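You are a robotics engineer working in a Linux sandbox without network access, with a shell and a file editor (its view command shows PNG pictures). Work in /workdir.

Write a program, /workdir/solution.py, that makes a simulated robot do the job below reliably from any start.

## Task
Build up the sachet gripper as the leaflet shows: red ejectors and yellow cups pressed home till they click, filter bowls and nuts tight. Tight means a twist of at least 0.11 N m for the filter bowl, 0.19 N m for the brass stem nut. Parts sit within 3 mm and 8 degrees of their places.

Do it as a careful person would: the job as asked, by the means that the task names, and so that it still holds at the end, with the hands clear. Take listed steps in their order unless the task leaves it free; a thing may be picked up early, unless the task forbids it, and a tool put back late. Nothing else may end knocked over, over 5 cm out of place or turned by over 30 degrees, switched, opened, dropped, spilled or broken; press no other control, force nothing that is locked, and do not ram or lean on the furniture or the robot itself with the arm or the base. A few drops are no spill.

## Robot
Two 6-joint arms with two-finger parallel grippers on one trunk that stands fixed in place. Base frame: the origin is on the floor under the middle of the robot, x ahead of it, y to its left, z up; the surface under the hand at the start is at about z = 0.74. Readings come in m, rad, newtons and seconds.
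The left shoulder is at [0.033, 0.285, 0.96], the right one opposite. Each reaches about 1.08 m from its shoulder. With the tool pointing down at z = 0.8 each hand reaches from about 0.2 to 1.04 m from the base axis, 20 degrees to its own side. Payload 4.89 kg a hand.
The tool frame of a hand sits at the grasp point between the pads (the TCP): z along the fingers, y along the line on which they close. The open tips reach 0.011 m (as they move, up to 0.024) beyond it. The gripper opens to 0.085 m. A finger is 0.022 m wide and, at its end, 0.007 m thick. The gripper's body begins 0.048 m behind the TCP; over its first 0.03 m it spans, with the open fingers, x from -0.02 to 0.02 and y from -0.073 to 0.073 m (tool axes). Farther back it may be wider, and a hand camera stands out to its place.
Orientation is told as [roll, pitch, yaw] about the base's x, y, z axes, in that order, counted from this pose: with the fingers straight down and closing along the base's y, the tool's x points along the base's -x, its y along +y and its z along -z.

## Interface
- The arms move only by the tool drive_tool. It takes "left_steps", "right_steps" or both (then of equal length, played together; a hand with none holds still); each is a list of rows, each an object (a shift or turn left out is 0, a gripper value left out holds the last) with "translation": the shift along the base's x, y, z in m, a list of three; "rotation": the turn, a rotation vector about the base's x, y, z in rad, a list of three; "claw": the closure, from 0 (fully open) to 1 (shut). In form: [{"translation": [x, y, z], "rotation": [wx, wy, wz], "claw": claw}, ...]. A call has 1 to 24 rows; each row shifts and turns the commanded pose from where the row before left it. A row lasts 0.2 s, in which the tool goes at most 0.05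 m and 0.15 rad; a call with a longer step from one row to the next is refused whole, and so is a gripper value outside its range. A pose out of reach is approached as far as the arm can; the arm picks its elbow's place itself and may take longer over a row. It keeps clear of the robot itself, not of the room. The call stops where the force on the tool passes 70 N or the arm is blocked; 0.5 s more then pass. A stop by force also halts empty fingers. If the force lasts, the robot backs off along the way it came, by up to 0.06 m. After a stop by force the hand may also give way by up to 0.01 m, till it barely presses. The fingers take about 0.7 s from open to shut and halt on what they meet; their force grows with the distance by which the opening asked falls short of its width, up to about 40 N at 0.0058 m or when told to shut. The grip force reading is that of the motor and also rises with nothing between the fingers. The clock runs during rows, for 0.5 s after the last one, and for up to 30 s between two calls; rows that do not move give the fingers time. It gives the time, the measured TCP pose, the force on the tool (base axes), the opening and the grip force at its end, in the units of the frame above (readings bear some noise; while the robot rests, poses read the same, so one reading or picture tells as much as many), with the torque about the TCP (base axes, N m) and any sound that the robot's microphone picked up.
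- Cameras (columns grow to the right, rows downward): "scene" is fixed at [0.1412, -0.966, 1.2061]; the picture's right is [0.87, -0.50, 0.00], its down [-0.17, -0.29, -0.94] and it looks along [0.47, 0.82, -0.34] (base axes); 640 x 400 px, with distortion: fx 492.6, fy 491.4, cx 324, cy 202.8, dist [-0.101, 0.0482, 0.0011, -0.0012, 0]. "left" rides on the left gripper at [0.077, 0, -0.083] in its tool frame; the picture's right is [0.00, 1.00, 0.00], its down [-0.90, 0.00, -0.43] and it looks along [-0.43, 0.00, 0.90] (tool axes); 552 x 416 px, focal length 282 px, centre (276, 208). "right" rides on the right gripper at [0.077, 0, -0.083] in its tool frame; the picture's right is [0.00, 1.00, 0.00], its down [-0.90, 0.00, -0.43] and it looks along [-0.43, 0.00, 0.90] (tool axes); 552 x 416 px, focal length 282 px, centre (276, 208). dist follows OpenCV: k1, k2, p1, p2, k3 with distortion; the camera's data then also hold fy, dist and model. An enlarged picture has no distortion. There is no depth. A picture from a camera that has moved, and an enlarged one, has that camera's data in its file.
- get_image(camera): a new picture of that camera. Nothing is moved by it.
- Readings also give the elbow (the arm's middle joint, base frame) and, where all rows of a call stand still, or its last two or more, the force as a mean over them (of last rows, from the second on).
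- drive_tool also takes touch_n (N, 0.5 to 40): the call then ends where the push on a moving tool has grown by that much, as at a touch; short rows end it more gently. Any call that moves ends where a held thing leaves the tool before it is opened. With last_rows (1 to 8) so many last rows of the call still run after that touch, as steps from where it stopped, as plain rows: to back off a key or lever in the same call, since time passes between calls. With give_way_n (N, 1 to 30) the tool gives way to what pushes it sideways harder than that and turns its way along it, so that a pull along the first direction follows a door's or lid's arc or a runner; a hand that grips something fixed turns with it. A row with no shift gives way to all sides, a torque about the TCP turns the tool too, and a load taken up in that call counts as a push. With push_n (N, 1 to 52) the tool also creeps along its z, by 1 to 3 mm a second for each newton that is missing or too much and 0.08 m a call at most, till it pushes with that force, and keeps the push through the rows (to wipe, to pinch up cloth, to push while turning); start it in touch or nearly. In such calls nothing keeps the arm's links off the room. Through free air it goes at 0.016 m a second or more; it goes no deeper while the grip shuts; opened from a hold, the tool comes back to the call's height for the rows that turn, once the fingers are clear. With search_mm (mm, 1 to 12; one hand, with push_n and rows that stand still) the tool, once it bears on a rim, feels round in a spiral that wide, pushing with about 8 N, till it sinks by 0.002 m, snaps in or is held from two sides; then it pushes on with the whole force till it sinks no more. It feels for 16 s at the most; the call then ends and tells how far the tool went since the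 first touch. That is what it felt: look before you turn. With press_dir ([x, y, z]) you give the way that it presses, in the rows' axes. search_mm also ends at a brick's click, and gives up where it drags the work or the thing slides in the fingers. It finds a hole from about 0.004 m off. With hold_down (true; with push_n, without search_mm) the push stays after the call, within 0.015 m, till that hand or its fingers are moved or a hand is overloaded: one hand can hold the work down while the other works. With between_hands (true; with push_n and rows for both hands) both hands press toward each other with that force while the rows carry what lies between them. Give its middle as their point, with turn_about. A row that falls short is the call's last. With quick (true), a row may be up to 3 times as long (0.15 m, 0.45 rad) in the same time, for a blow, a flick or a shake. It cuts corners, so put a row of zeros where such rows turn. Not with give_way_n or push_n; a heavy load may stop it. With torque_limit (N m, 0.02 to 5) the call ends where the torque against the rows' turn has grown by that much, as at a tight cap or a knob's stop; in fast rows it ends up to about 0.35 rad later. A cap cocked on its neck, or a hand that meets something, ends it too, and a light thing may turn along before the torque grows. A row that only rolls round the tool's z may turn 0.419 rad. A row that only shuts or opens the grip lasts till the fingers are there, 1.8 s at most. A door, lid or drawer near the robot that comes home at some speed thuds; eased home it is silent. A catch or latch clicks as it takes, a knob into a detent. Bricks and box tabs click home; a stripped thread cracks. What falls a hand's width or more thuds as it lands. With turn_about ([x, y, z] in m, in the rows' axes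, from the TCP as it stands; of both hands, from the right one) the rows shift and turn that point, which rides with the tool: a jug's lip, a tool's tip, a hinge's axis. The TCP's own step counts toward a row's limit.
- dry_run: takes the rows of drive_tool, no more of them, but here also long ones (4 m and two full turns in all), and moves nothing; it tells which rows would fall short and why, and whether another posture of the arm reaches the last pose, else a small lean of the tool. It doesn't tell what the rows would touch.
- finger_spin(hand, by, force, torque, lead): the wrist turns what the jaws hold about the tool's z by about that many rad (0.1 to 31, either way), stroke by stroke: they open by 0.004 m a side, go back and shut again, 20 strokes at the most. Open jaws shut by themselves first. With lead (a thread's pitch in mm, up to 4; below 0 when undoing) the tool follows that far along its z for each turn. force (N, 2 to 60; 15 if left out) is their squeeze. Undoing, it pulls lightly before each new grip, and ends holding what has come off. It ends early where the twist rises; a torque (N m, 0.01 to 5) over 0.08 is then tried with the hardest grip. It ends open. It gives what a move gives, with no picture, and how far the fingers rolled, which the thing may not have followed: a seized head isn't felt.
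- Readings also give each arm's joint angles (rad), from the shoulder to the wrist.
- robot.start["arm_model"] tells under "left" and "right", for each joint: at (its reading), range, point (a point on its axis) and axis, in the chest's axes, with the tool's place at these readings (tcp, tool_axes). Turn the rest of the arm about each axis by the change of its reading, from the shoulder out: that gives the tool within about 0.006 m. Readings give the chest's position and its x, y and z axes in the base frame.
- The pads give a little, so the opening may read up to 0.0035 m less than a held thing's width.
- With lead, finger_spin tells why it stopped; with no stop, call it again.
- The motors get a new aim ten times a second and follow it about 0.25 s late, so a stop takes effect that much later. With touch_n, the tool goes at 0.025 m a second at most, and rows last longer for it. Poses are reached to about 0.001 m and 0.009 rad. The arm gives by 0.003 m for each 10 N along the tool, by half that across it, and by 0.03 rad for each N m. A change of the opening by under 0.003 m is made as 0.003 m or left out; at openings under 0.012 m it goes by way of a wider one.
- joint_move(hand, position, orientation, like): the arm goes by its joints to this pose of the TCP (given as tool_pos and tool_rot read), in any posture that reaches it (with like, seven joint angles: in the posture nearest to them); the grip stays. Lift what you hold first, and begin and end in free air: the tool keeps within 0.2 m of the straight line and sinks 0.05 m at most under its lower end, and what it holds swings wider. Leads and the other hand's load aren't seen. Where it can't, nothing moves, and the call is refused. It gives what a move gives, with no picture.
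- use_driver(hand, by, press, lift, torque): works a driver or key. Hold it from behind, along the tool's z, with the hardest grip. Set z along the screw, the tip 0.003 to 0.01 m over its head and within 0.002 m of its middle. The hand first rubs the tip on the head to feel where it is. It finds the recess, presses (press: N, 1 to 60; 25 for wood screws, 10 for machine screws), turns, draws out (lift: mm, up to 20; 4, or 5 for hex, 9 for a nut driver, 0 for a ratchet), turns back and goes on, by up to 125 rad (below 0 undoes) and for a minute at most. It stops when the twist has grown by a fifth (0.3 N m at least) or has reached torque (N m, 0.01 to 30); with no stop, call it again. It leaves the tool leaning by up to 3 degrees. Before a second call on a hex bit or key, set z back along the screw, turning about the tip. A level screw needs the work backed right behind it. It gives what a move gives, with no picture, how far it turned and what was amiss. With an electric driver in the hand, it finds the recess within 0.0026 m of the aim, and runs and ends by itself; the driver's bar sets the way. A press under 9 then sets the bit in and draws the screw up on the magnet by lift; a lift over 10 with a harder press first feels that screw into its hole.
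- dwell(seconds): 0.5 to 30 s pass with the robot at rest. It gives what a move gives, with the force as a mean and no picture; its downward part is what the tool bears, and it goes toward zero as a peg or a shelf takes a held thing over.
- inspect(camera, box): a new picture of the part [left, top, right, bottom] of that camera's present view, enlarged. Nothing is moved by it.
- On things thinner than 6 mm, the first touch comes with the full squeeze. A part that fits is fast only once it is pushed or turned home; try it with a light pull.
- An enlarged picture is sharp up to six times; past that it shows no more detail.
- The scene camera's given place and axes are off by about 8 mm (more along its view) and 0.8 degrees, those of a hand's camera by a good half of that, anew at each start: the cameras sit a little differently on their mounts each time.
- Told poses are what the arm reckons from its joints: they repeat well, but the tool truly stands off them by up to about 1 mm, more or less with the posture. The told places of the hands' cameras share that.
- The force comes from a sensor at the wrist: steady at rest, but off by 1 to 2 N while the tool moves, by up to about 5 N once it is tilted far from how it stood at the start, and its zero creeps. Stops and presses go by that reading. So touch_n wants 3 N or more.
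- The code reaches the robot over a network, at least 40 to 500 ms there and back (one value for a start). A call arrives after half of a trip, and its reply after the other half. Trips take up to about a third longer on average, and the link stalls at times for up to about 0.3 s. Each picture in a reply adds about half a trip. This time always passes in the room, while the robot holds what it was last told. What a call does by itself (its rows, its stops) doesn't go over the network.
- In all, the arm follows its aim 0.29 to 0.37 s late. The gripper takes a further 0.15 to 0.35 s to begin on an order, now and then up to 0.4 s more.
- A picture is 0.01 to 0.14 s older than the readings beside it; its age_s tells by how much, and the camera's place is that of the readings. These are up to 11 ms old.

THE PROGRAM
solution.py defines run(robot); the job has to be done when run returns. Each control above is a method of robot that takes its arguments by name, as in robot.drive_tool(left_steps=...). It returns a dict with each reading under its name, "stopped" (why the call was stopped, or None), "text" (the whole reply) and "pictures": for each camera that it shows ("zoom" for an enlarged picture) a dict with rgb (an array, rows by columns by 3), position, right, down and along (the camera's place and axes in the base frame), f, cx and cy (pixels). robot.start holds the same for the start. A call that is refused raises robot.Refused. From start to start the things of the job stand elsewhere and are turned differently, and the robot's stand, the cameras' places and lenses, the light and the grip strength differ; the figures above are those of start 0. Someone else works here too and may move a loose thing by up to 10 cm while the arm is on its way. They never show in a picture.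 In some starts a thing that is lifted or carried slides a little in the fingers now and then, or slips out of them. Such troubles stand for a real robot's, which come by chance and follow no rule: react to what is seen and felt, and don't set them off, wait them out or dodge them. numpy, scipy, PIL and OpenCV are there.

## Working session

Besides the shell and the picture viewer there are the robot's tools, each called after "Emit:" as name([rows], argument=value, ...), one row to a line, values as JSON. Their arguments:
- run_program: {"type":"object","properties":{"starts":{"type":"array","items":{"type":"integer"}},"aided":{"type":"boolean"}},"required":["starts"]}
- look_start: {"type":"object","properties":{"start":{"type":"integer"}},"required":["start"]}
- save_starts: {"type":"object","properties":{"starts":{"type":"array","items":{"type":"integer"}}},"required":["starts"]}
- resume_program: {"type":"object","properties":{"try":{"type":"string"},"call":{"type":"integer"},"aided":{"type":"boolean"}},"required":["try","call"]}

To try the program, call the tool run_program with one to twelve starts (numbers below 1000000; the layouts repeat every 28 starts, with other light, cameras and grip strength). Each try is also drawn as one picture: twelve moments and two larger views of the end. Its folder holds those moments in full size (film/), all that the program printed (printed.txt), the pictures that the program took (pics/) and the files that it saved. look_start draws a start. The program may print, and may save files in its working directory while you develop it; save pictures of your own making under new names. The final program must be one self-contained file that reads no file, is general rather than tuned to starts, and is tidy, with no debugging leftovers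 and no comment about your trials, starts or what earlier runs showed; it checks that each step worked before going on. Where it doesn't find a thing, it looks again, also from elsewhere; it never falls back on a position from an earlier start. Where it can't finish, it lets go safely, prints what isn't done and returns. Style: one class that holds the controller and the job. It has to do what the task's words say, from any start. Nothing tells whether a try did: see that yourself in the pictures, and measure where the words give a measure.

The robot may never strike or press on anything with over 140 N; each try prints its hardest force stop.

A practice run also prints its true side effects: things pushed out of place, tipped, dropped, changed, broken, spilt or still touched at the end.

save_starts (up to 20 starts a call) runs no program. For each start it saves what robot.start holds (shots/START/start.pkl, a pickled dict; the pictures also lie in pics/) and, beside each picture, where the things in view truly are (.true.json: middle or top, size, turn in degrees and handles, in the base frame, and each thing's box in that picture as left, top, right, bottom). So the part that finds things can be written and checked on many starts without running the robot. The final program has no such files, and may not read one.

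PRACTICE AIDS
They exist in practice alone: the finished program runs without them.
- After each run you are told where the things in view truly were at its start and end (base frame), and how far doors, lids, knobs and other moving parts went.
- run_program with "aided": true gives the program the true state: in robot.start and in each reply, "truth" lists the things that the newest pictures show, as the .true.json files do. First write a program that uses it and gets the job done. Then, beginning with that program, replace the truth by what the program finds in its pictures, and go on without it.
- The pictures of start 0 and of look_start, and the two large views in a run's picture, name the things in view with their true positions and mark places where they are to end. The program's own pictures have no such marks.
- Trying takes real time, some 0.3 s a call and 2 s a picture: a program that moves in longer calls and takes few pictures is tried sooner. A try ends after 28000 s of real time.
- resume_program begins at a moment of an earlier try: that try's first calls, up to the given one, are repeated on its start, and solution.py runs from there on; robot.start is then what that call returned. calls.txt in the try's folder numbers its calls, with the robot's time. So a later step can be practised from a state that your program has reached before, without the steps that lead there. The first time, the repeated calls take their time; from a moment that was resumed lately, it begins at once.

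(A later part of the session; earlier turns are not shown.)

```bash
sed -i 's/^from scipy.spatial.transform/from scipy.spatial import KDTree\nfrom scipy.spatial.transform/' src/a_head.py
cat > dev.py <<'E'


# ---- practice-only tracing ----
import pickle, time, traceback
np.set_printoptions(precision=4, suppress=True, linewidth=200)
class Spy:
    def __init__(s, robot, say):
        s.r = robot; s.start = robot.start; s.Refused = robot.Refused; s.say = say; s.n = 0
    def __getattr__(s, name):
        def f(**k):
            r = getattr(s.r, name)(**k); s.n += 1
            if 'time' in r:
                h = 'left' if 'left_steps' in k or k.get('hand') == 'left' else 'right'
                o = {a: b for a, b in k.items() if not a.endswith('_steps')}
                extra = [l for l in r['text'].split('\n') if not l.startswith(('time', 'left_', 'right_', 'chest', 'left joints', 'right joints'))]
                s.say(f"  . {h[0]} n={len(k.get(h+'_steps',[]))} {o or ''} p={r[h+'_tool_pos']} r={r[h+'_tool_rot']} F={r[h+'_wrist_force']} Mz={r[h+'_moment'][2]} g={r[h+'_finger_gap']}/{r[h+'_gripper_force']} {'; '.join(extra)[:230]}")
            return r
        return f
class Dev(SachetGripperJob):
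    def __init__(s, robot):
        s.out = open('log.txt', 'w'); s.saved = []; s.t0 = time.time()
        super().__init__(Spy(robot, s.say))
    def say(s, t):
        s.out.write(f"[{s.robot.n} {s.state['time']:.0f}s] {t}\n"); s.out.flush()
    def view(s, hand, picture):
        v = super().view(hand, picture); v.id = None
        if picture is not s.robot.start['pictures'][hand] or s.robot.n == 0:
            v.id = len(s.saved)
            s.saved.append(dict(hand=hand, n=s.robot.n, png=cv2.imencode('.jpg', picture['rgb'], [1, 97])[1], pic={k: x for k, x in picture.items() if k != 'rgb'},
                                tcp=v.tcp, axes=v.axes, gap=v.gap, done=[(STEPS.index(k), i) for k, i in s.done], tags=[]))
        return v
    def trace(s, tag, *a):
        if tag == 'candidate': return
        def show(x):
            if isinstance(x, SimpleNamespace):
                if hasattr(x, 'rgb'): return f'v{x.id}'
                return '{' + ' '.join(f"{k}={v.name if k=='kind' else np.round(v,4) if isinstance(v,(float,np.ndarray)) else v}" for k, v in vars(x).items()
                                      if k in ('kind', 'foot', 'quality', 'cover', 'spill', 'shown', 'sure', 'cost', 'room', 'yaw', 'pitch', 'gap', 'lying')) + '}'
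            return str(np.round(x, 4) if isinstance(x, float) else x)
        if a and isinstance(a[0], SimpleNamespace) and hasattr(a[0], 'rgb') and a[0].id is not None:
            o = a[1]
            s.saved[a[0].id]['tags'].append(dict(tag=tag, kind=STEPS.index(o.kind), foot=o.foot.copy(), axes=o.axes.copy(), rest=a[2:]))
        s.say(tag + ' ' + ' '.join(show(x) for x in a))
    def survey(s):
        super().survey()
        s.say('loose ' + '; '.join(f"{p.kind.name[:9]} {p.foot[:2].round(3)} {p.sure:.2f}" for p in s.loose))
        s.say(f'leaflet {s.leaflet[[0,-1]].ravel() if len(s.leaflet) else None} clutter {len(s.clutter)}')
def run(robot):
    j = Dev(robot)
    try: TEST(j)
    except Exception: j.say(traceback.format_exc()); print('CRASH')
    j.say(f'real {time.time()-j.t0:.0f}')
    pickle.dump(dict(views=j.saved, mount=j.mount, tint=j.tint, sites=j.sites, leaflet=j.leaflet, clutter=j.clutter), open('views.pkl', 'wb'))
    print('done', len(j.done))
def TEST(j): j.run()
E
cat > mk.sh <<'E'
#!/bin/bash
cd /workdir; cat src/*.py dev.py $1 > solution.py; python3 -m py_compile solution.py && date
E
chmod +x mk.sh; sed -i 's/; j.calibrated=set()//' off.py; python3 t4.py | awk '$0 !~ /\[\] \[\]/' | cut -c1-200; ./mk.sh
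```

```text
0 [ 0.627 -0.146 -0.02 ] 19 leaf [ 0.22 -0.24] [] [('spacer s', np.float64(0.38)), ('spacer s', np.float64(0.36))] 1.3
1 [ 0.527 -0.05   0.002] 15 leaf [ 0.21 -0.21] ['filter e'] [('filter e', np.float64(0.43))] 1.0
2 [ 0.63  -0.042 -0.002] 19 leaf [ 0.22 -0.21] [] [('spacer s', np.float64(0.38))] 0.8
3 [ 0.525 -0.048 -0.003] 14 leaf [ 0.22 -0.27] [] [('filter e', np.float64(0.45))] 0.8
4 [ 0.622 -0.099  0.009] 19 leaf [ 0.23 -0.2 ] [] [('spacer s', np.float64(0.36))] 1.2
5 [ 0.681 -0.05   0.007] 20 leaf [ 0.22 -0.19] [] [('spacer s', np.float64(0.39)), ('spacer s', np.float64(0.39))] 1.1
6 [ 0.578 -0.198 -0.005] 26 leaf [ 0.23 -0.12] [] [('filter e', np.float64(0.48)), ('filter e', np.float64(0.46)), ('filter e', np.float64(0.44)), ('filter e', np.float64(0.42)), ('filter e', np.float
7 [ 0.527 -0.143  0.002] 20 leaf [ 0.24 -0.25] [] [('cup', np.float64(0.96)), ('cup', np.float64(0.46))] 1.0
9 no block
10 [ 0.578 -0.105 -0.001] 18 leaf [ 0.22 -0.22] [] [('cup', np.float64(0.3)), ('cup', np.float64(0.34))] 1.0
11 [ 0.721 -0.107  0.001] 28 leaf [ 0.21 -0.26] [] [('filter e', np.float64(0.32)), ('filter b', np.float64(1.0)), ('filter b', np.float64(1.0)), ('stem nut', np.float64(0.95)), ('stem nut', np.float6
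12 [ 0.581 -0.101  0.007] 15 leaf [ 0.17 -0.17] [] [('spacer s', np.float64(0.39))] 1.0
13 [ 0.535 -0.208 -0.006] 19 leaf [ 0.23 -0.23] [] [('filter e', np.float64(0.43))] 1.0
28 [ 0.625 -0.148 -0.009] 23 leaf [ 0.21 -0.24] [] [('filter b', np.float64(1.0)), ('filter b', np.float64(1.0)), ('spacer s', np.float64(0.35)), ('cup', np.float64(1.0)), ('cup', np.float64(0.35))] 1
29 [ 0.531 -0.049  0.011] 14 leaf [ 0.22 -0.22] ['filter e'] [] 0.8
30 [ 0.63  -0.049 -0.008] 21 leaf [ 0.23 -0.24] [] [('filter e', np.float64(0.38)), ('spacer s', np.float64(0.37))] 1.1
31 [ 0.523 -0.044  0.   ] 16 leaf [ 0.23 -0.27] [] [('filter e', np.float64(0.48)), ('filter e', np.float64(0.31))] 1.1
32 [ 0.629 -0.099  0.01 ] 24 leaf [ 0.22 -0.2 ] [] [('filter e', np.float64(0.36)), ('filter e', np.float64(0.37)), ('filter e', np.float64(0.34)), ('filter e', np.float64(0.32)), ('spacer s', np.floa
33 [ 0.679 -0.047  0.005] 19 leaf [ 0.23 -0.19] [] [('spacer s', np.float64(0.36)), ('spacer s', np.float64(0.35))] 1.0
36 [ 0.63  -0.093 -0.004] 19 leaf [ 0.21 -0.22] [] [('spacer s', np.float64(0.45)), ('spacer s', np.float64(0.41))] 1.0
37 [ 0.581 -0.253 -0.001] 18 leaf [ 0.22 -0.19] [] [('cup', np.float64(1.0)), ('cup', np.float64(0.34))] 0.9
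39 no block
40 [ 0.584 -0.1    0.002] 16 leaf [ 0.16 -0.18] [] [('spacer s', np.float64(0.36))] 1.2
56 [ 0.63  -0.155 -0.001] 20 leaf [ 0.22 -0.24] [] [('filter e', np.float64(0.41)), ('spacer s', np.float64(0.35))] 1.0
57 [ 0.528 -0.048  0.007] 16 leaf [ 0.22 -0.22] ['filter e'] [('spacer s', np.float64(0.37))] 0.9
60 [ 0.63  -0.102  0.002] 18 leaf [ 0.22 -0.19] [] [('spacer s', np.float64(0.36))] 1.1
61 [ 0.683 -0.05   0.001] 22 leaf [ 0.22 -0.13] [] [('filter e', np.float64(0.37)), ('spacer s', np.float64(0.36))] 1.0
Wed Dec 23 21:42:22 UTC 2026
```

```bash
cd /workdir && ls && wc -l src/*.py dev.py && cat src/a_head.py src/b_motion.py
```

```text
__pycache__
ba0.py
c0.npy
dev.py
lib.py
mk.sh
mont.py
off.py
pics
runs
shots
solution.py
src
start0
t1.py
t2.py
t3.py
t4.py
truth.py
  140 src/a_head.py
   99 src/b_motion.py
  191 src/c_vision.py
   89 src/d_block.py
  166 src/e_parts.py
  145 src/f_plan.py
  279 src/g_job.py
   55 dev.py
 1164 total
"""Builds up the sachet gripper with two arms and their hand cameras.

The order is the leaflet's: ejectors, filter elements, filter bowls, spacer
sleeves, backing plate, stem nuts, cups.  Lengths are in m, angles in rad.
"""
from collections import namedtuple
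from itertools import permutations
from types import SimpleNamespace

import cv2
import numpy as np
from scipy import ndimage
from scipy.optimize import least_squares
from scipy.spatial import KDTree
from scipy.spatial.transform import Rotation

BENCH = 0.74
BENCH_TINT = np.array([0.9, 1.0, 0.97], np.float32)
DECK = BENCH + 0.055                    # top of the manifold block
BLOCK = np.array([0.06, 0.11, 0.022])   # half depth, half length, thickness
PITCH, ROW = 0.085, 0.042               # between stations, between rows
MARKS = np.array([(x, k * PITCH, z) for k in (-1, 0, 1)        # bosses and holes
                  for x, z in ((ROW, 0.005), (0, -0.0005))])
STEM, STEM_RADIUS = 0.06, 0.005
PLATE_HALF, PLATE_REST = 0.108, 0.012   # half length, height of its rests

CLEAR = DECK + 0.09                     # what travels stays above this height
HOVER = CLEAR + 0.03
OPEN, TIP = 0.085, 0.024                # widest gap, fingertips beyond the TCP
REACH = (0.27, 0.86)                    # easy range from an arm's first axis
LENS = np.array([0.077, 0.0, -0.083])   # the hand camera in the tool frame, and its axes
LENS_AXES = np.array([[0, -0.9028, -0.43], [1, 0, 0], [0, -0.43, 0.9028]])
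WRIST = 2.85                            # roll used to either side
DOWN = np.diag([-1.0, 1.0, -1.0])
UP = np.array([0.0, 0.0, 1.0])
SIDE = {"left": 1.0, "right": -1.0}

# hue: of its colour (None: white); band: the coloured stretch above its foot;
# grip: fingertips above its foot; row: where it goes on the block;
# entry, rest, seat: its foot above the deck where it meets its counterpart,
# where it stops under a light push, and when it is home.
Kind = namedtuple("Kind", "name hue radius height band grip row entry rest seat lead torque",
                  defaults=(0.0, 0.0))
EJECTOR = Kind("ejector", 2, 0.008, 0.036, (0.016, 0.036), 0.021, 0, 0.0, -0.004, -0.016)
FILTER = Kind("filter element", None, 0.006, 0.036, (0.0, 0.036), 0.018, 1, 0.01, 0.0, 0.0)
BOWL = Kind("filter bowl", 210, 0.0145, 0.05, (0.038, 0.05), 0.033, 1, 0.036, 0.006, 0.0,
            0.002, 0.22)
SLEEVE = Kind("spacer sleeve", 26, 0.01, 0.022, (0.0, 0.022), 0.006, -1, STEM, 0.0, 0.0)
PLATE = Kind("backing plate", 146, 0.017, 0.008, (0.0, 0.008), 0.0, -1, STEM, 0.022, 0.022)
NUT = Kind("stem nut", 45, 0.013, 0.014, (0.003, 0.014), 0.0045, -1, STEM, 0.039, 0.03,
           0.0015, 0.33)
CUP = Kind("cup", 67, 0.014, 0.03, (0.0, 0.03), 0.004, -1, STEM, 0.058, 0.046)
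STEPS = (EJECTOR, FILTER, BOWL, SLEEVE, PLATE, NUT, CUP)


class SachetGripperJob:
    """The controller and the job."""

    class GiveUp(Exception):
        """The job cannot be finished."""

    def __init__(self, robot):
        self.robot = robot
        self.state = dict(robot.start)
        chest = np.array(robot.start["chest position"])
        self.pivot = {hand: chest + robot.start["arm_model"][hand]["point"][0] for hand in SIDE}
        self.mount = {hand: np.zeros(7) for hand in SIDE}   # shift, turn, focal error
        self.pitch = {hand: 0.0 for hand in SIDE}
        self.tint = {}
        self.sites = {}         # hand -> the block's x, y, yaw as that hand sees it
        self.leaflet = np.zeros((0, 2))     # points along its foot
        self.clutter = np.zeros((0, 2))
        self.loose = []
        self.done = []          # (kind, station)
        self.active = None
        self.load = None

    # ---------------------------------------------------------------- geometry

    @staticmethod
    def turn(yaw, pitch=0.0):
        return Rotation.from_euler("yz", [pitch, yaw]).as_matrix()

    @staticmethod
    def wrap(angle, period=2 * np.pi):
        return (angle + period / 2) % period - period / 2

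    @staticmethod
    def cylinder(radius, low, high):
        angle = np.linspace(0, 2 * np.pi, 40, endpoint=False)
        ring = radius * np.c_[np.cos(angle), np.sin(angle), 0 * angle]
        return np.vstack([ring + low * UP, ring + high * UP])

    @staticmethod
    def slab(half_x, half_y, low, high, corner=0.008):
        rim = [(half_x - corner, half_y), (half_x, half_y - corner)]
        return np.array([(i * x, j * y, z) for x, y in rim for i in (1, -1) for j in (1, -1)
                         for z in (low, high)])

    def shapes(self, kind):
        """Convex outlines of a part about its foot, with -1 for holes."""
        if kind is PLATE:
            hole = self.cylinder(0.005, kind.height, kind.height)
            return [(self.slab(PLATE_HALF, kind.radius, *kind.band), 1)] + [
                (hole + [k * PITCH, 0, 0], -1) for k in (-1, 0, 1)]
        body = [(self.cylinder(kind.radius, *kind.band), 1)]
        if kind is FILTER:
            body.append((self.cylinder(0.0056, kind.height, kind.height), 1))
        return body

    def site(self, hand):
        return self.sites.get(hand, next(iter(self.sites.values())))

    def on_block(self, site, points):
        """Block coordinates (origin on the deck's middle) to base coordinates."""
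        return np.asarray(points) @ self.turn(site[2]).T + [site[0], site[1], DECK]

    def in_block(self, site, points):
        return (np.asarray(points)[..., :2] - site[:2]) @ self.turn(site[2])[:2, :2]

    def block_distance(self, hand, points):
        outside = np.abs(self.in_block(self.site(hand), points)) - BLOCK[:2]
        return np.linalg.norm(np.maximum(outside, 0), axis=-1)

    def station(self, hand, kind, index):
        return self.on_block(self.site(hand), [kind.row * ROW, index * PITCH, kind.seat])

    def fitted(self, hand):
        """Point sets of the block and all that stands on it."""
        site = self.site(hand)
        solids = [self.slab(*BLOCK[:2], -BLOCK[2], 0)]
        for index in (-1, 0, 1):
            solids.append(self.cylinder(STEM_RADIUS, 0, STEM) + [-ROW, index * PITCH, 0])
            solids.append(self.cylinder(0.01, 0, 0.01) + [ROW, index * PITCH, 0])
        for kind, index in self.done:
            solid = (self.slab(kind.radius, PLATE_HALF, 0, kind.height) if kind is PLATE
                     else self.cylinder(kind.radius, 0, kind.height))
            solids.append(solid + [kind.row * ROW, index * PITCH, kind.seat])
        return [self.on_block(site, solid) for solid in solids]

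    # ------------------------------------------------------------------ motion

    def tcp(self, hand):
        return np.array(self.state[hand + "_tool_pos"], float)

    def axes(self, hand):
        return Rotation.from_euler("xyz", self.state[hand + "_tool_rot"]).as_matrix() @ DOWN

    def gap(self, hand):
        return self.state[hand + "_finger_gap"]

    def heading(self, hand, point, pitch=0.0, yaw=0.0):
        """The tool's yaw at that point with the wrist in the middle of its range."""
        dx, dy, _ = point + 0.242 * self.turn(yaw, pitch)[:, 2] - self.pivot[hand]
        return np.arctan2(dy, dx) + SIDE[hand] * np.arcsin(min(0.134 / np.hypot(dx, dy), 1))

    def yaw(self, hand):
        """The tool's yaw, counted on past half a turn as the wrist is wound."""
        joints = self.state[hand + "_joint angles"]
        wound = SIDE[hand] * (joints[6] - joints[0])
        return wound + self.wrap(self.state[hand + "_tool_rot"][2] - wound)

    def reaches(self, hand, point, pitch=0.0, yaw=0.0):
        """Whether the elbow is neither stretched out nor folded up at that pose."""
        back = self.turn(yaw, pitch)[:, 2]
        ahead, aside, _ = self.turn(self.heading(hand, point, pitch, yaw)).T
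        link = np.cross(aside, back)
        wrist = point + 0.242 * back - 0.1 * link / np.linalg.norm(link) - self.pivot[hand]
        return wrist @ ahead > 0.13 and np.hypot(wrist @ ahead, wrist[2]) < 0.803

    def within_reach(self, hand, point):
        arm = (point - self.pivot[hand]) * [1, 1, 0]
        length = np.linalg.norm(arm)
        return point + arm * (np.clip(length, *REACH) / length - 1)

    def drive(self, hand, rows, **options):
        """Plays rows; a stop or a sound in any of its calls is in the reply."""
        text = ""
        for first in range(0, len(rows), 24):
            reply = self.robot.drive_tool(**{hand + "_steps": rows[first:first + 24]}, **options)
            self.state.update(reply)
            text += reply["text"]
            if reply["stopped"]:
                break
        return SimpleNamespace(stopped=reply["stopped"], text=text)

    @staticmethod
    def claw(gap):
        return {"claw": float(np.clip(1 - gap / OPEN, 0, 1))}

    def move(self, hand, *points, yaw=None, pitch=None, gap=None, step=0.048, **options):
        """Straight lines through the points; the tool turns on the last of them."""
        at, axes = self.tcp(hand), self.axes(hand)
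        begin = np.array([self.yaw(hand), self.state[hand + "_tool_rot"][1]])
        self.pitch[hand] = self.pitch[hand] if pitch is None else pitch
        swing = np.array([begin[0] if yaw is None else yaw, self.pitch[hand]]) - begin
        rows = []
        for number, point in enumerate(points, 1):
            last = number == len(points)
            count = int(max(1, np.ceil(np.linalg.norm(point - at) / step),
                            last * np.ceil(np.linalg.norm(swing) / 0.135)))
            for k in range(1, count + 1):
                aim = self.turn(*(begin + last * swing * k / count)) @ DOWN
                rows.append({"translation": ((point - at) / count).tolist(),
                             "rotation": Rotation.from_matrix(aim @ axes.T).as_rotvec().tolist()})
                axes = aim
            rows += [] if last else [{}]
            at = np.asarray(point, float)
        if gap is not None:
            rows[-count].update(self.claw(gap))
        return self.drive(hand, rows, **options)

    def travel(self, hand, point, yaw=None, pitch=0.0, gap=None):
        """Goes to a point over the top of everything, with the other arm out of the way."""
        if self.active not in (None, hand):
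            self.park(self.active)
        self.active = hand
        point, at = np.asarray(point, float), self.tcp(hand)
        yaw = self.yaw(hand) if yaw is None else yaw
        middle = self.heading(hand, point, pitch, yaw)
        yaw = np.clip(yaw, middle - WRIST, middle + WRIST)
        level = min(point[2], HOVER + 0.03)
        if at[2] < level - 0.012:
            self.move(hand, np.r_[at[:2], level])
        self.move(hand, point, yaw=yaw, pitch=pitch, gap=gap)
        if np.linalg.norm(self.tcp(hand) - point) > 0.01:
            self.move(hand, point, yaw=yaw, pitch=pitch)
        return np.linalg.norm(self.tcp(hand) - point) < 0.01

    def park(self, hand):
        self.active = hand
        self.travel(hand, [0.45, 0.55 * SIDE[hand], HOVER + 0.06])
        self.active = None

    def roll(self, hand, angle, step, before=(), **options):
        count = int(np.ceil(abs(angle) / step))
        return self.drive(hand, [*before] + [{"rotation": [0, 0, angle / count]}] * count,
                          **options)
```

```bash
cd /workdir && cat src/c_vision.py src/d_block.py
```

```text
    # ---------------------------------------------------------------- pictures

    def view(self, hand, picture):
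        return SimpleNamespace(
            hand=hand, picture=picture, scores={}, level=None, tcp=self.tcp(hand),
            axes=self.axes(hand), gap=self.gap(hand),
            rgb=cv2.GaussianBlur(picture["rgb"].astype(np.float32), (0, 0), 0.7))

    def photograph(self, hand):
        return self.view(hand, self.robot.get_image(camera=hand)["pictures"][hand])

    def close_up(self, hand, points, least=150):
        """An enlarged picture that holds the points."""
        whole = self.view(hand, self.robot.start["pictures"][hand])
        pixels = self.project(whole, points)
        low, high = pixels.min(0), pixels.max(0)
        frame = np.array(whole.rgb.shape[1::-1])
        size = frame * np.clip(max((high - low + 30) / frame), least / frame[0], 1)
        corner = np.clip((low + high - size) / 2, 0, frame - size)
        box = [int(value) for value in (*corner, *(corner + size))]
        return self.view(hand, self.robot.inspect(camera=hand, box=box)["pictures"]["zoom"])

    def camera(self, view, mount=None):
        mount = self.mount[view.hand] if mount is None else mount
        axes = view.axes @ LENS_AXES
        return (view.tcp + view.axes @ LENS + axes @ mount[:3],
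                axes @ cv2.Rodrigues(mount[3:6])[0], view.picture["f"] * (1 + mount[6]),
                np.array([view.picture["cx"], view.picture["cy"]]) - 0.5)

    def project(self, view, points, mount=None):
        place, axes, focal, centre = self.camera(view, mount)
        seen = (np.asarray(points) - place) @ axes
        return centre + focal * seen[..., :2] / np.maximum(seen[..., 2:], 0.005)

    def on_level(self, view, pixels, height):
        place, axes, focal, centre = self.camera(view)
        flat = (np.asarray(pixels, float) - centre) / focal
        rays = np.concatenate([flat, np.ones_like(flat[..., :1])], -1) @ axes.T
        return place + rays * (height - place[2]) / np.minimum(rays[..., 2:], -0.01)

    def pixel_size(self, view, point):
        place, axes, focal, _ = self.camera(view)
        return max((point - place) @ axes[:, 2], 0.02) / focal

    def ground(self, view, height=BENCH):
        rows, columns = np.indices(view.rgb.shape[:2])
        return self.on_level(view, np.stack([columns, rows], -1), height)

    def silhouette(self, view, solids, grow=0):
        mask = np.zeros(view.rgb.shape[:2], np.uint8)
        for solid in solids:
            pixels = np.clip(self.project(view, solid), -5000, 5000).round().astype(np.int32)
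            cv2.fillConvexPoly(mask, cv2.convexHull(pixels), 1)
        return cv2.dilate(mask, np.ones((2 * grow + 1,) * 2, np.uint8)) > 0

    def fingers(self, view, grow=0):
        """Where the hand's own fingers are in the picture."""
        half = view.gap / 2
        tip = self.tip(view.gap)
        pad = [(x, y, z) for x in (-0.011, 0.011) for y, z in (
            (half, tip), (half + 0.008, tip), (half, tip - 0.04), (half + 0.02, tip - 0.04))]
        link = [(x, y, z) for x in (-0.02, 0.02) for y, z in (
            (half, tip - 0.038), (half + 0.032, tip - 0.045), (0.008, -0.07), (0.075, -0.07))]
        solids = [np.array(part) * [1, side, 1] @ view.axes.T + view.tcp
                  for part in (pad, link) for side in (1, -1)]
        return self.silhouette(view, solids, grow)

    @staticmethod
    def tip(gap):
        """How far the fingertips reach beyond the TCP; they swing on an arc."""
        return np.sqrt(0.0575 ** 2 - (gap / 2 - 0.0055) ** 2) - 0.033

    def balance(self, views):
        """Takes each camera's colour cast from the bench, which fills most of a wide view."""
        for hand in SIDE:
            colours = []
            for view in (view for view in views if view.hand == hand):
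                spot = self.ground(view)[::4, ::4]
                bench = (np.abs(spot[..., 0] - 0.52) < 0.27) & (np.abs(spot[..., 1] + 0.1) < 0.45)
                colour = view.rgb[::4, ::4][bench & ~self.fingers(view, 4)[::4, ::4]]
                colours.append(colour / np.maximum(colour[:, 1:2], 1))
            self.tint[hand] = (np.median(np.vstack(colours), 0) / BENCH_TINT).astype(np.float32)

    def colours(self, view):
        """Hue, saturation, and brightness as a multiple of the bench's."""
        if view.level is None:
            rgb = view.rgb / self.tint[view.hand]
            soft = cv2.GaussianBlur(rgb, (0, 0), 2) + 1
            off = np.linalg.norm(soft / soft[..., 1:2] - BENCH_TINT, axis=-1)
            bench = (off < 0.05) & (soft[..., 1] > 35)
            view.level = np.median(soft[..., 1][bench if bench.mean() > 0.03 else off >= 0])
            share = (bench & (soft[..., 1] > 0.7 * view.level)).astype(np.float32)
            local = [cv2.blur(cv2.blur(layer, (61, 61)), (61, 61))
                     for layer in (share * soft[..., 1], share)]
            local = (local[0] + 0.02 * view.level) / (local[1] + 0.02)
            view.hue = cv2.cvtColor(rgb / 512, cv2.COLOR_RGB2HSV)[..., 0]
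            view.vivid = (rgb.max(-1) - rgb.min(-1)) / (rgb.max(-1) + 0.15 * view.level)
            view.bright = rgb.mean(-1) / (local * BENCH_TINT.mean())
            view.warm = (rgb[..., 0] + 10) / (rgb[..., 1] + 10)
            view.bench = (off < 0.06) & (view.bright < 1.25) | (view.bright < 0.6)
        return view

    def score(self, view, kind):
        """How much each pixel looks like that kind of part, from 0 to about 1."""
        if kind not in view.scores:
            self.colours(view)
            bright = view.bright + 0.05
            if kind is FILTER:
                middle = self.on_level(view, np.array(bright.shape[::-1]) / [2, 3], BENCH + 0.03)
                size = int(0.02 / self.pixel_size(view, middle)) | 1
                bright /= np.clip(cv2.morphologyEx(cv2.blur(bright, (3, 3)), cv2.MORPH_OPEN,
                                                   np.ones((size, size))) + 0.08, 0.75, 1.1)
            white = np.clip(np.log(bright) / 0.55 + 3 * (view.warm - 0.92), -0.3, 1.6)
            white = np.where(view.vivid < 0.25, white, 0)
            if kind is FILTER:
                score = white
            else:
                width = 10 if kind in (SLEEVE, NUT) else 17
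                off = self.wrap(view.hue - kind.hue, 360) / width
                score = np.minimum(view.vivid / 0.7, 1.1) * np.exp(-off ** 4)
                if kind is CUP:
                    view.yellow = score
                    score = np.maximum(score, np.clip(white, 0, 1))
            view.scores[kind] = score.astype(np.float32)
        return view.scores[kind]

    @staticmethod
    def sample(image, pixels):
        return ndimage.map_coordinates(image, [pixels[..., 1], pixels[..., 0]], order=1,
                                       mode="constant", cval=np.nan)

    def edges(self, view, score, hidden, solid, sign, span):
        """Walks round a solid's outline and finds the nearest falling edge across it."""
        hull = cv2.convexHull(self.project(view, solid).astype(np.float32))[:, 0].astype(float)
        sides = np.roll(hull, -1, 0) - hull
        lengths = np.linalg.norm(sides, axis=1) + 1e-9
        ends = np.cumsum(lengths)
        count = int(np.clip(ends[-1] / 4, 24, 120))
        along = (np.arange(count) + 0.5) * ends[-1] / count
        side = np.searchsorted(ends, along)
        spots = hull[side] + sides[side] * (1 - (ends[side] - along) / lengths[side])[:, None]
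        normals = sides[side][:, ::-1] * [1, -1] / lengths[side][:, None]
        normals *= np.sign(((spots - hull.mean(0)) * normals).sum(1))[:, None]
        offsets = np.arange(-span - 3, span + 3.01, 0.5)
        profile = self.sample(score, spots[:, None] + offsets[:, None] * normals[:, None])
        shown = ~np.isnan(profile).any(1) & (self.sample(hidden, spots) < 0.5)
        slope = -sign * ndimage.gaussian_filter1d(np.nan_to_num(profile), 2.5, order=1) * 10
        best = np.argmax((slope * np.exp(-(offsets / (1.5 * span)) ** 2))[:, 5:-5], 1) + 5
        before, peak, after = (slope[np.arange(count), best + k] for k in (-1, 0, 1))
        fine = np.clip(0.5 * (after - before) / np.maximum(2 * peak - before - after, 1e-6), -1, 1)
        reach = (spots * normals).sum(1) + offsets[best] + 0.5 * fine
        weight = np.where(peak > 0.12, np.sqrt(np.clip(peak / 0.6, 0, 1)), 0)
        return normals[shown], reach[shown], weight[shown]

    def fit(self, view, score, shapes, pose, guess, slack, hidden=None, span=0.004):
        """Fits outlines to the edges of a score picture.

        pose(parameters) gives foot and axes; slack is how far each parameter may stray.
        Returns the parameters and the share of the visible outline that agrees.
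        """
        hidden = np.float32(self.fingers(view) if hidden is None else hidden)
        guess = np.array(guess, float)
        pixel = self.pixel_size(view, pose(guess)[0])
        unit = max(0.0003 / pixel, 0.5)

        def solids(parameters):
            foot, axes = pose(parameters[:-1])
            return [points @ axes.T + foot for points, _ in shapes]

        def misses(parameters):
            return np.concatenate([
                reach - (normals @ self.project(view, solid).T).max(1, initial=-1e9)
                - sign * parameters[-1] for solid, (normals, reach, _), (_, sign)
                in zip(solids(parameters), found, shapes)]) / unit

        def cost(parameters):
            miss = misses(parameters)
            return np.r_[weight * np.sign(miss) * np.sqrt(np.log1p(miss ** 2)),
                         (parameters[:-1] - guess) / slack, 2 * parameters[-1] / unit]

        parameters = np.r_[guess, 0.0]
        for share in (1, 0.5, 0.3):
            found = [self.edges(view, score, hidden, solid, sign, max(share * span / pixel, 2))
                     for solid, (_, sign) in zip(solids(parameters), shapes)]
            weight = np.concatenate([edge[2] for edge in found])
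            if np.count_nonzero(weight) < 8:
                return guess, 0.0
            parameters = least_squares(cost, parameters, x_scale=np.r_[slack * np.ones(len(guess)), 5],
                                       method="lm", max_nfev=60, xtol=1e-4, ftol=1e-4).x
        return parameters[:-1], float(np.mean((np.abs(misses(parameters)) < 2.2) & (weight > 0)))

    # ------------------------------------------------- the block and the cameras

    def spot_block(self, view):
        """The block's x, y, yaw from its pattern of dark bosses and holes, or None."""
        grey = view.rgb.mean(-1)
        size = int(0.036 / self.pixel_size(view, self.on_level(view, [276, 100], DECK))) | 1
        around = cv2.morphologyEx(grey, cv2.MORPH_CLOSE, np.ones((size, size), np.uint8))
        dark = (grey < 0.55 * around) & (around > self.colours(view).level) & (view.vivid < 0.4)
        _, _, stats, middles = cv2.connectedComponentsWithStats(dark.astype(np.uint8))
        spots = self.on_level(view, middles[1:], DECK + 0.003)
        widths = np.sqrt(stats[1:, 4] * 4 / np.pi) * [self.pixel_size(view, p) for p in spots]
        bosses = spots[(widths > 0.015) & (widths < 0.03), :2]
        holes = spots[(widths > 0.006) & (widths < 0.015), :2]
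        for one, other in permutations(bosses, 2):
            line, middle = other - one, (one + other) / 2
            if abs(np.linalg.norm(line) - 2 * PITCH) > 0.012:
                continue
            yaw = np.arctan2(-line[0], line[1])
            site = np.r_[middle - ROW * np.array([np.cos(yaw), np.sin(yaw)]), yaw]
            wanted = self.on_block(site, [[0, k * PITCH, 0] for k in (-1, 0, 1)])[:, :2]
            hits = sum(np.any(np.linalg.norm(holes - p, axis=1) < 0.006) for p in wanted)
            if hits >= 2 and np.linalg.norm(bosses - middle, axis=1).min() < 0.006:
                return site
        return None

    def landmarks(self, view, site):
        """The pixels of those bosses and holes that show clearly, by their number."""
        score = -np.clip(view.rgb.mean(-1) / np.percentile(view.rgb.mean(-1), 85), 0, 1)
        boss, hole = self.cylinder(0.01, -0.005, 0.005), self.cylinder(0.0058, 0, 0)
        found = {}
        for number, mark in enumerate(self.on_block(site, MARKS)):
            shape = [(boss if MARKS[number, 0] else hole, 1)]
            xy, quality = self.fit(view, score, shape, self.standing(mark[2]), mark[:2], 0.01)
            if quality > 0.7:
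                found[number] = self.project(view, np.r_[xy, mark[2]])
        return found

    def solve_mount(self, hand, views, sites):
        """Finds how the camera sits on the hand, and the block, from views all round it."""
        spread = np.r_[[0.006] * 3, [0.015] * 3, 0.002, [9.0] * 3, [0.0003] * 12]

        def misses(unknown):
            # Light shifts each mark a little, alike in all views: the last 12 unknowns.
            marks = MARKS + np.c_[unknown[10:].reshape(6, 2), np.zeros(6)]
            points = self.on_block(unknown[7:10], marks)
            return np.concatenate([
                (self.project(view, points[list(found)], unknown[:7]) - list(found.values()))
                .ravel() * self.pixel_size(view, points[2]) for view, found in marked]) / 0.0003

        def cost(unknown, robust):
            miss = misses(unknown)
            return np.r_[np.sign(miss) * np.sqrt(np.log1p(miss ** 2)) if robust else miss,
                         unknown / spread]

        unknown = np.r_[self.mount[hand], np.mean(sites, 0), np.zeros(12)]
        for _ in range(2):
            marked = [(view, self.landmarks(view, site)) for view, site in zip(views, sites)]
            marked = [(view, found) for view, found in marked if len(found) >= 3]
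            if len(marked) < 4:
                return False
            for robust in (False, True):
                unknown = least_squares(cost, unknown, x_scale=0.01, args=(robust,)).x
            self.mount[hand], sites = unknown[:7], [unknown[7:10]] * len(views)
        self.sites[hand] = unknown[7:10]
        self.trace("mount", hand, unknown[:10], np.std(misses(unknown)), len(misses(unknown)) // 2)
        return np.median(np.abs(misses(unknown))) < 2

    def calibrate(self, hand, views):
        """Photographs the block from several heights and sides; views are wide ones to add."""
        seen = [(view, self.spot_block(view)) for view in views if view.hand == hand]
        seen = [(view, site) for view, site in seen if site is not None]
        rounds = (((0.0, 0.07, 0.0), (0.0, 0.0, 1.4), (0.0, 0.02, 2.7), (0.0, 0.0, -1.4),
                   (0.0, 0.02, -2.7), (-0.05, 0.0, 0.0), (0.05, 0.0, 0.0)),
                  ((0.0, 0.06, -2.0), (0.03, 0.04, -0.7), (-0.03, 0.04, 0.7), (0.0, 0.06, 2.0)))
        for poses in rounds:
            for aside, height, roll in poses:
                site = self.site(hand)
                point = self.within_reach(
                    hand, self.on_block(site, [ROW / 2, aside, HOVER - DECK + height]))
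                self.travel(hand, point, gap=OPEN)
                self.roll(hand, self.heading(hand, point) + roll - self.yaw(hand), 0.41)
                view = self.close_up(hand, self.on_block(
                    site, self.slab(0.035, 0.1, 0, 0.01) + [ROW / 2, 0, 0]))
                found = self.spot_block(view)
                seen.append((view, site if found is None else found))
            if self.solve_mount(hand, *zip(*seen)):
                return
        raise self.GiveUp(f"the {hand} camera does not show the block clearly")
```

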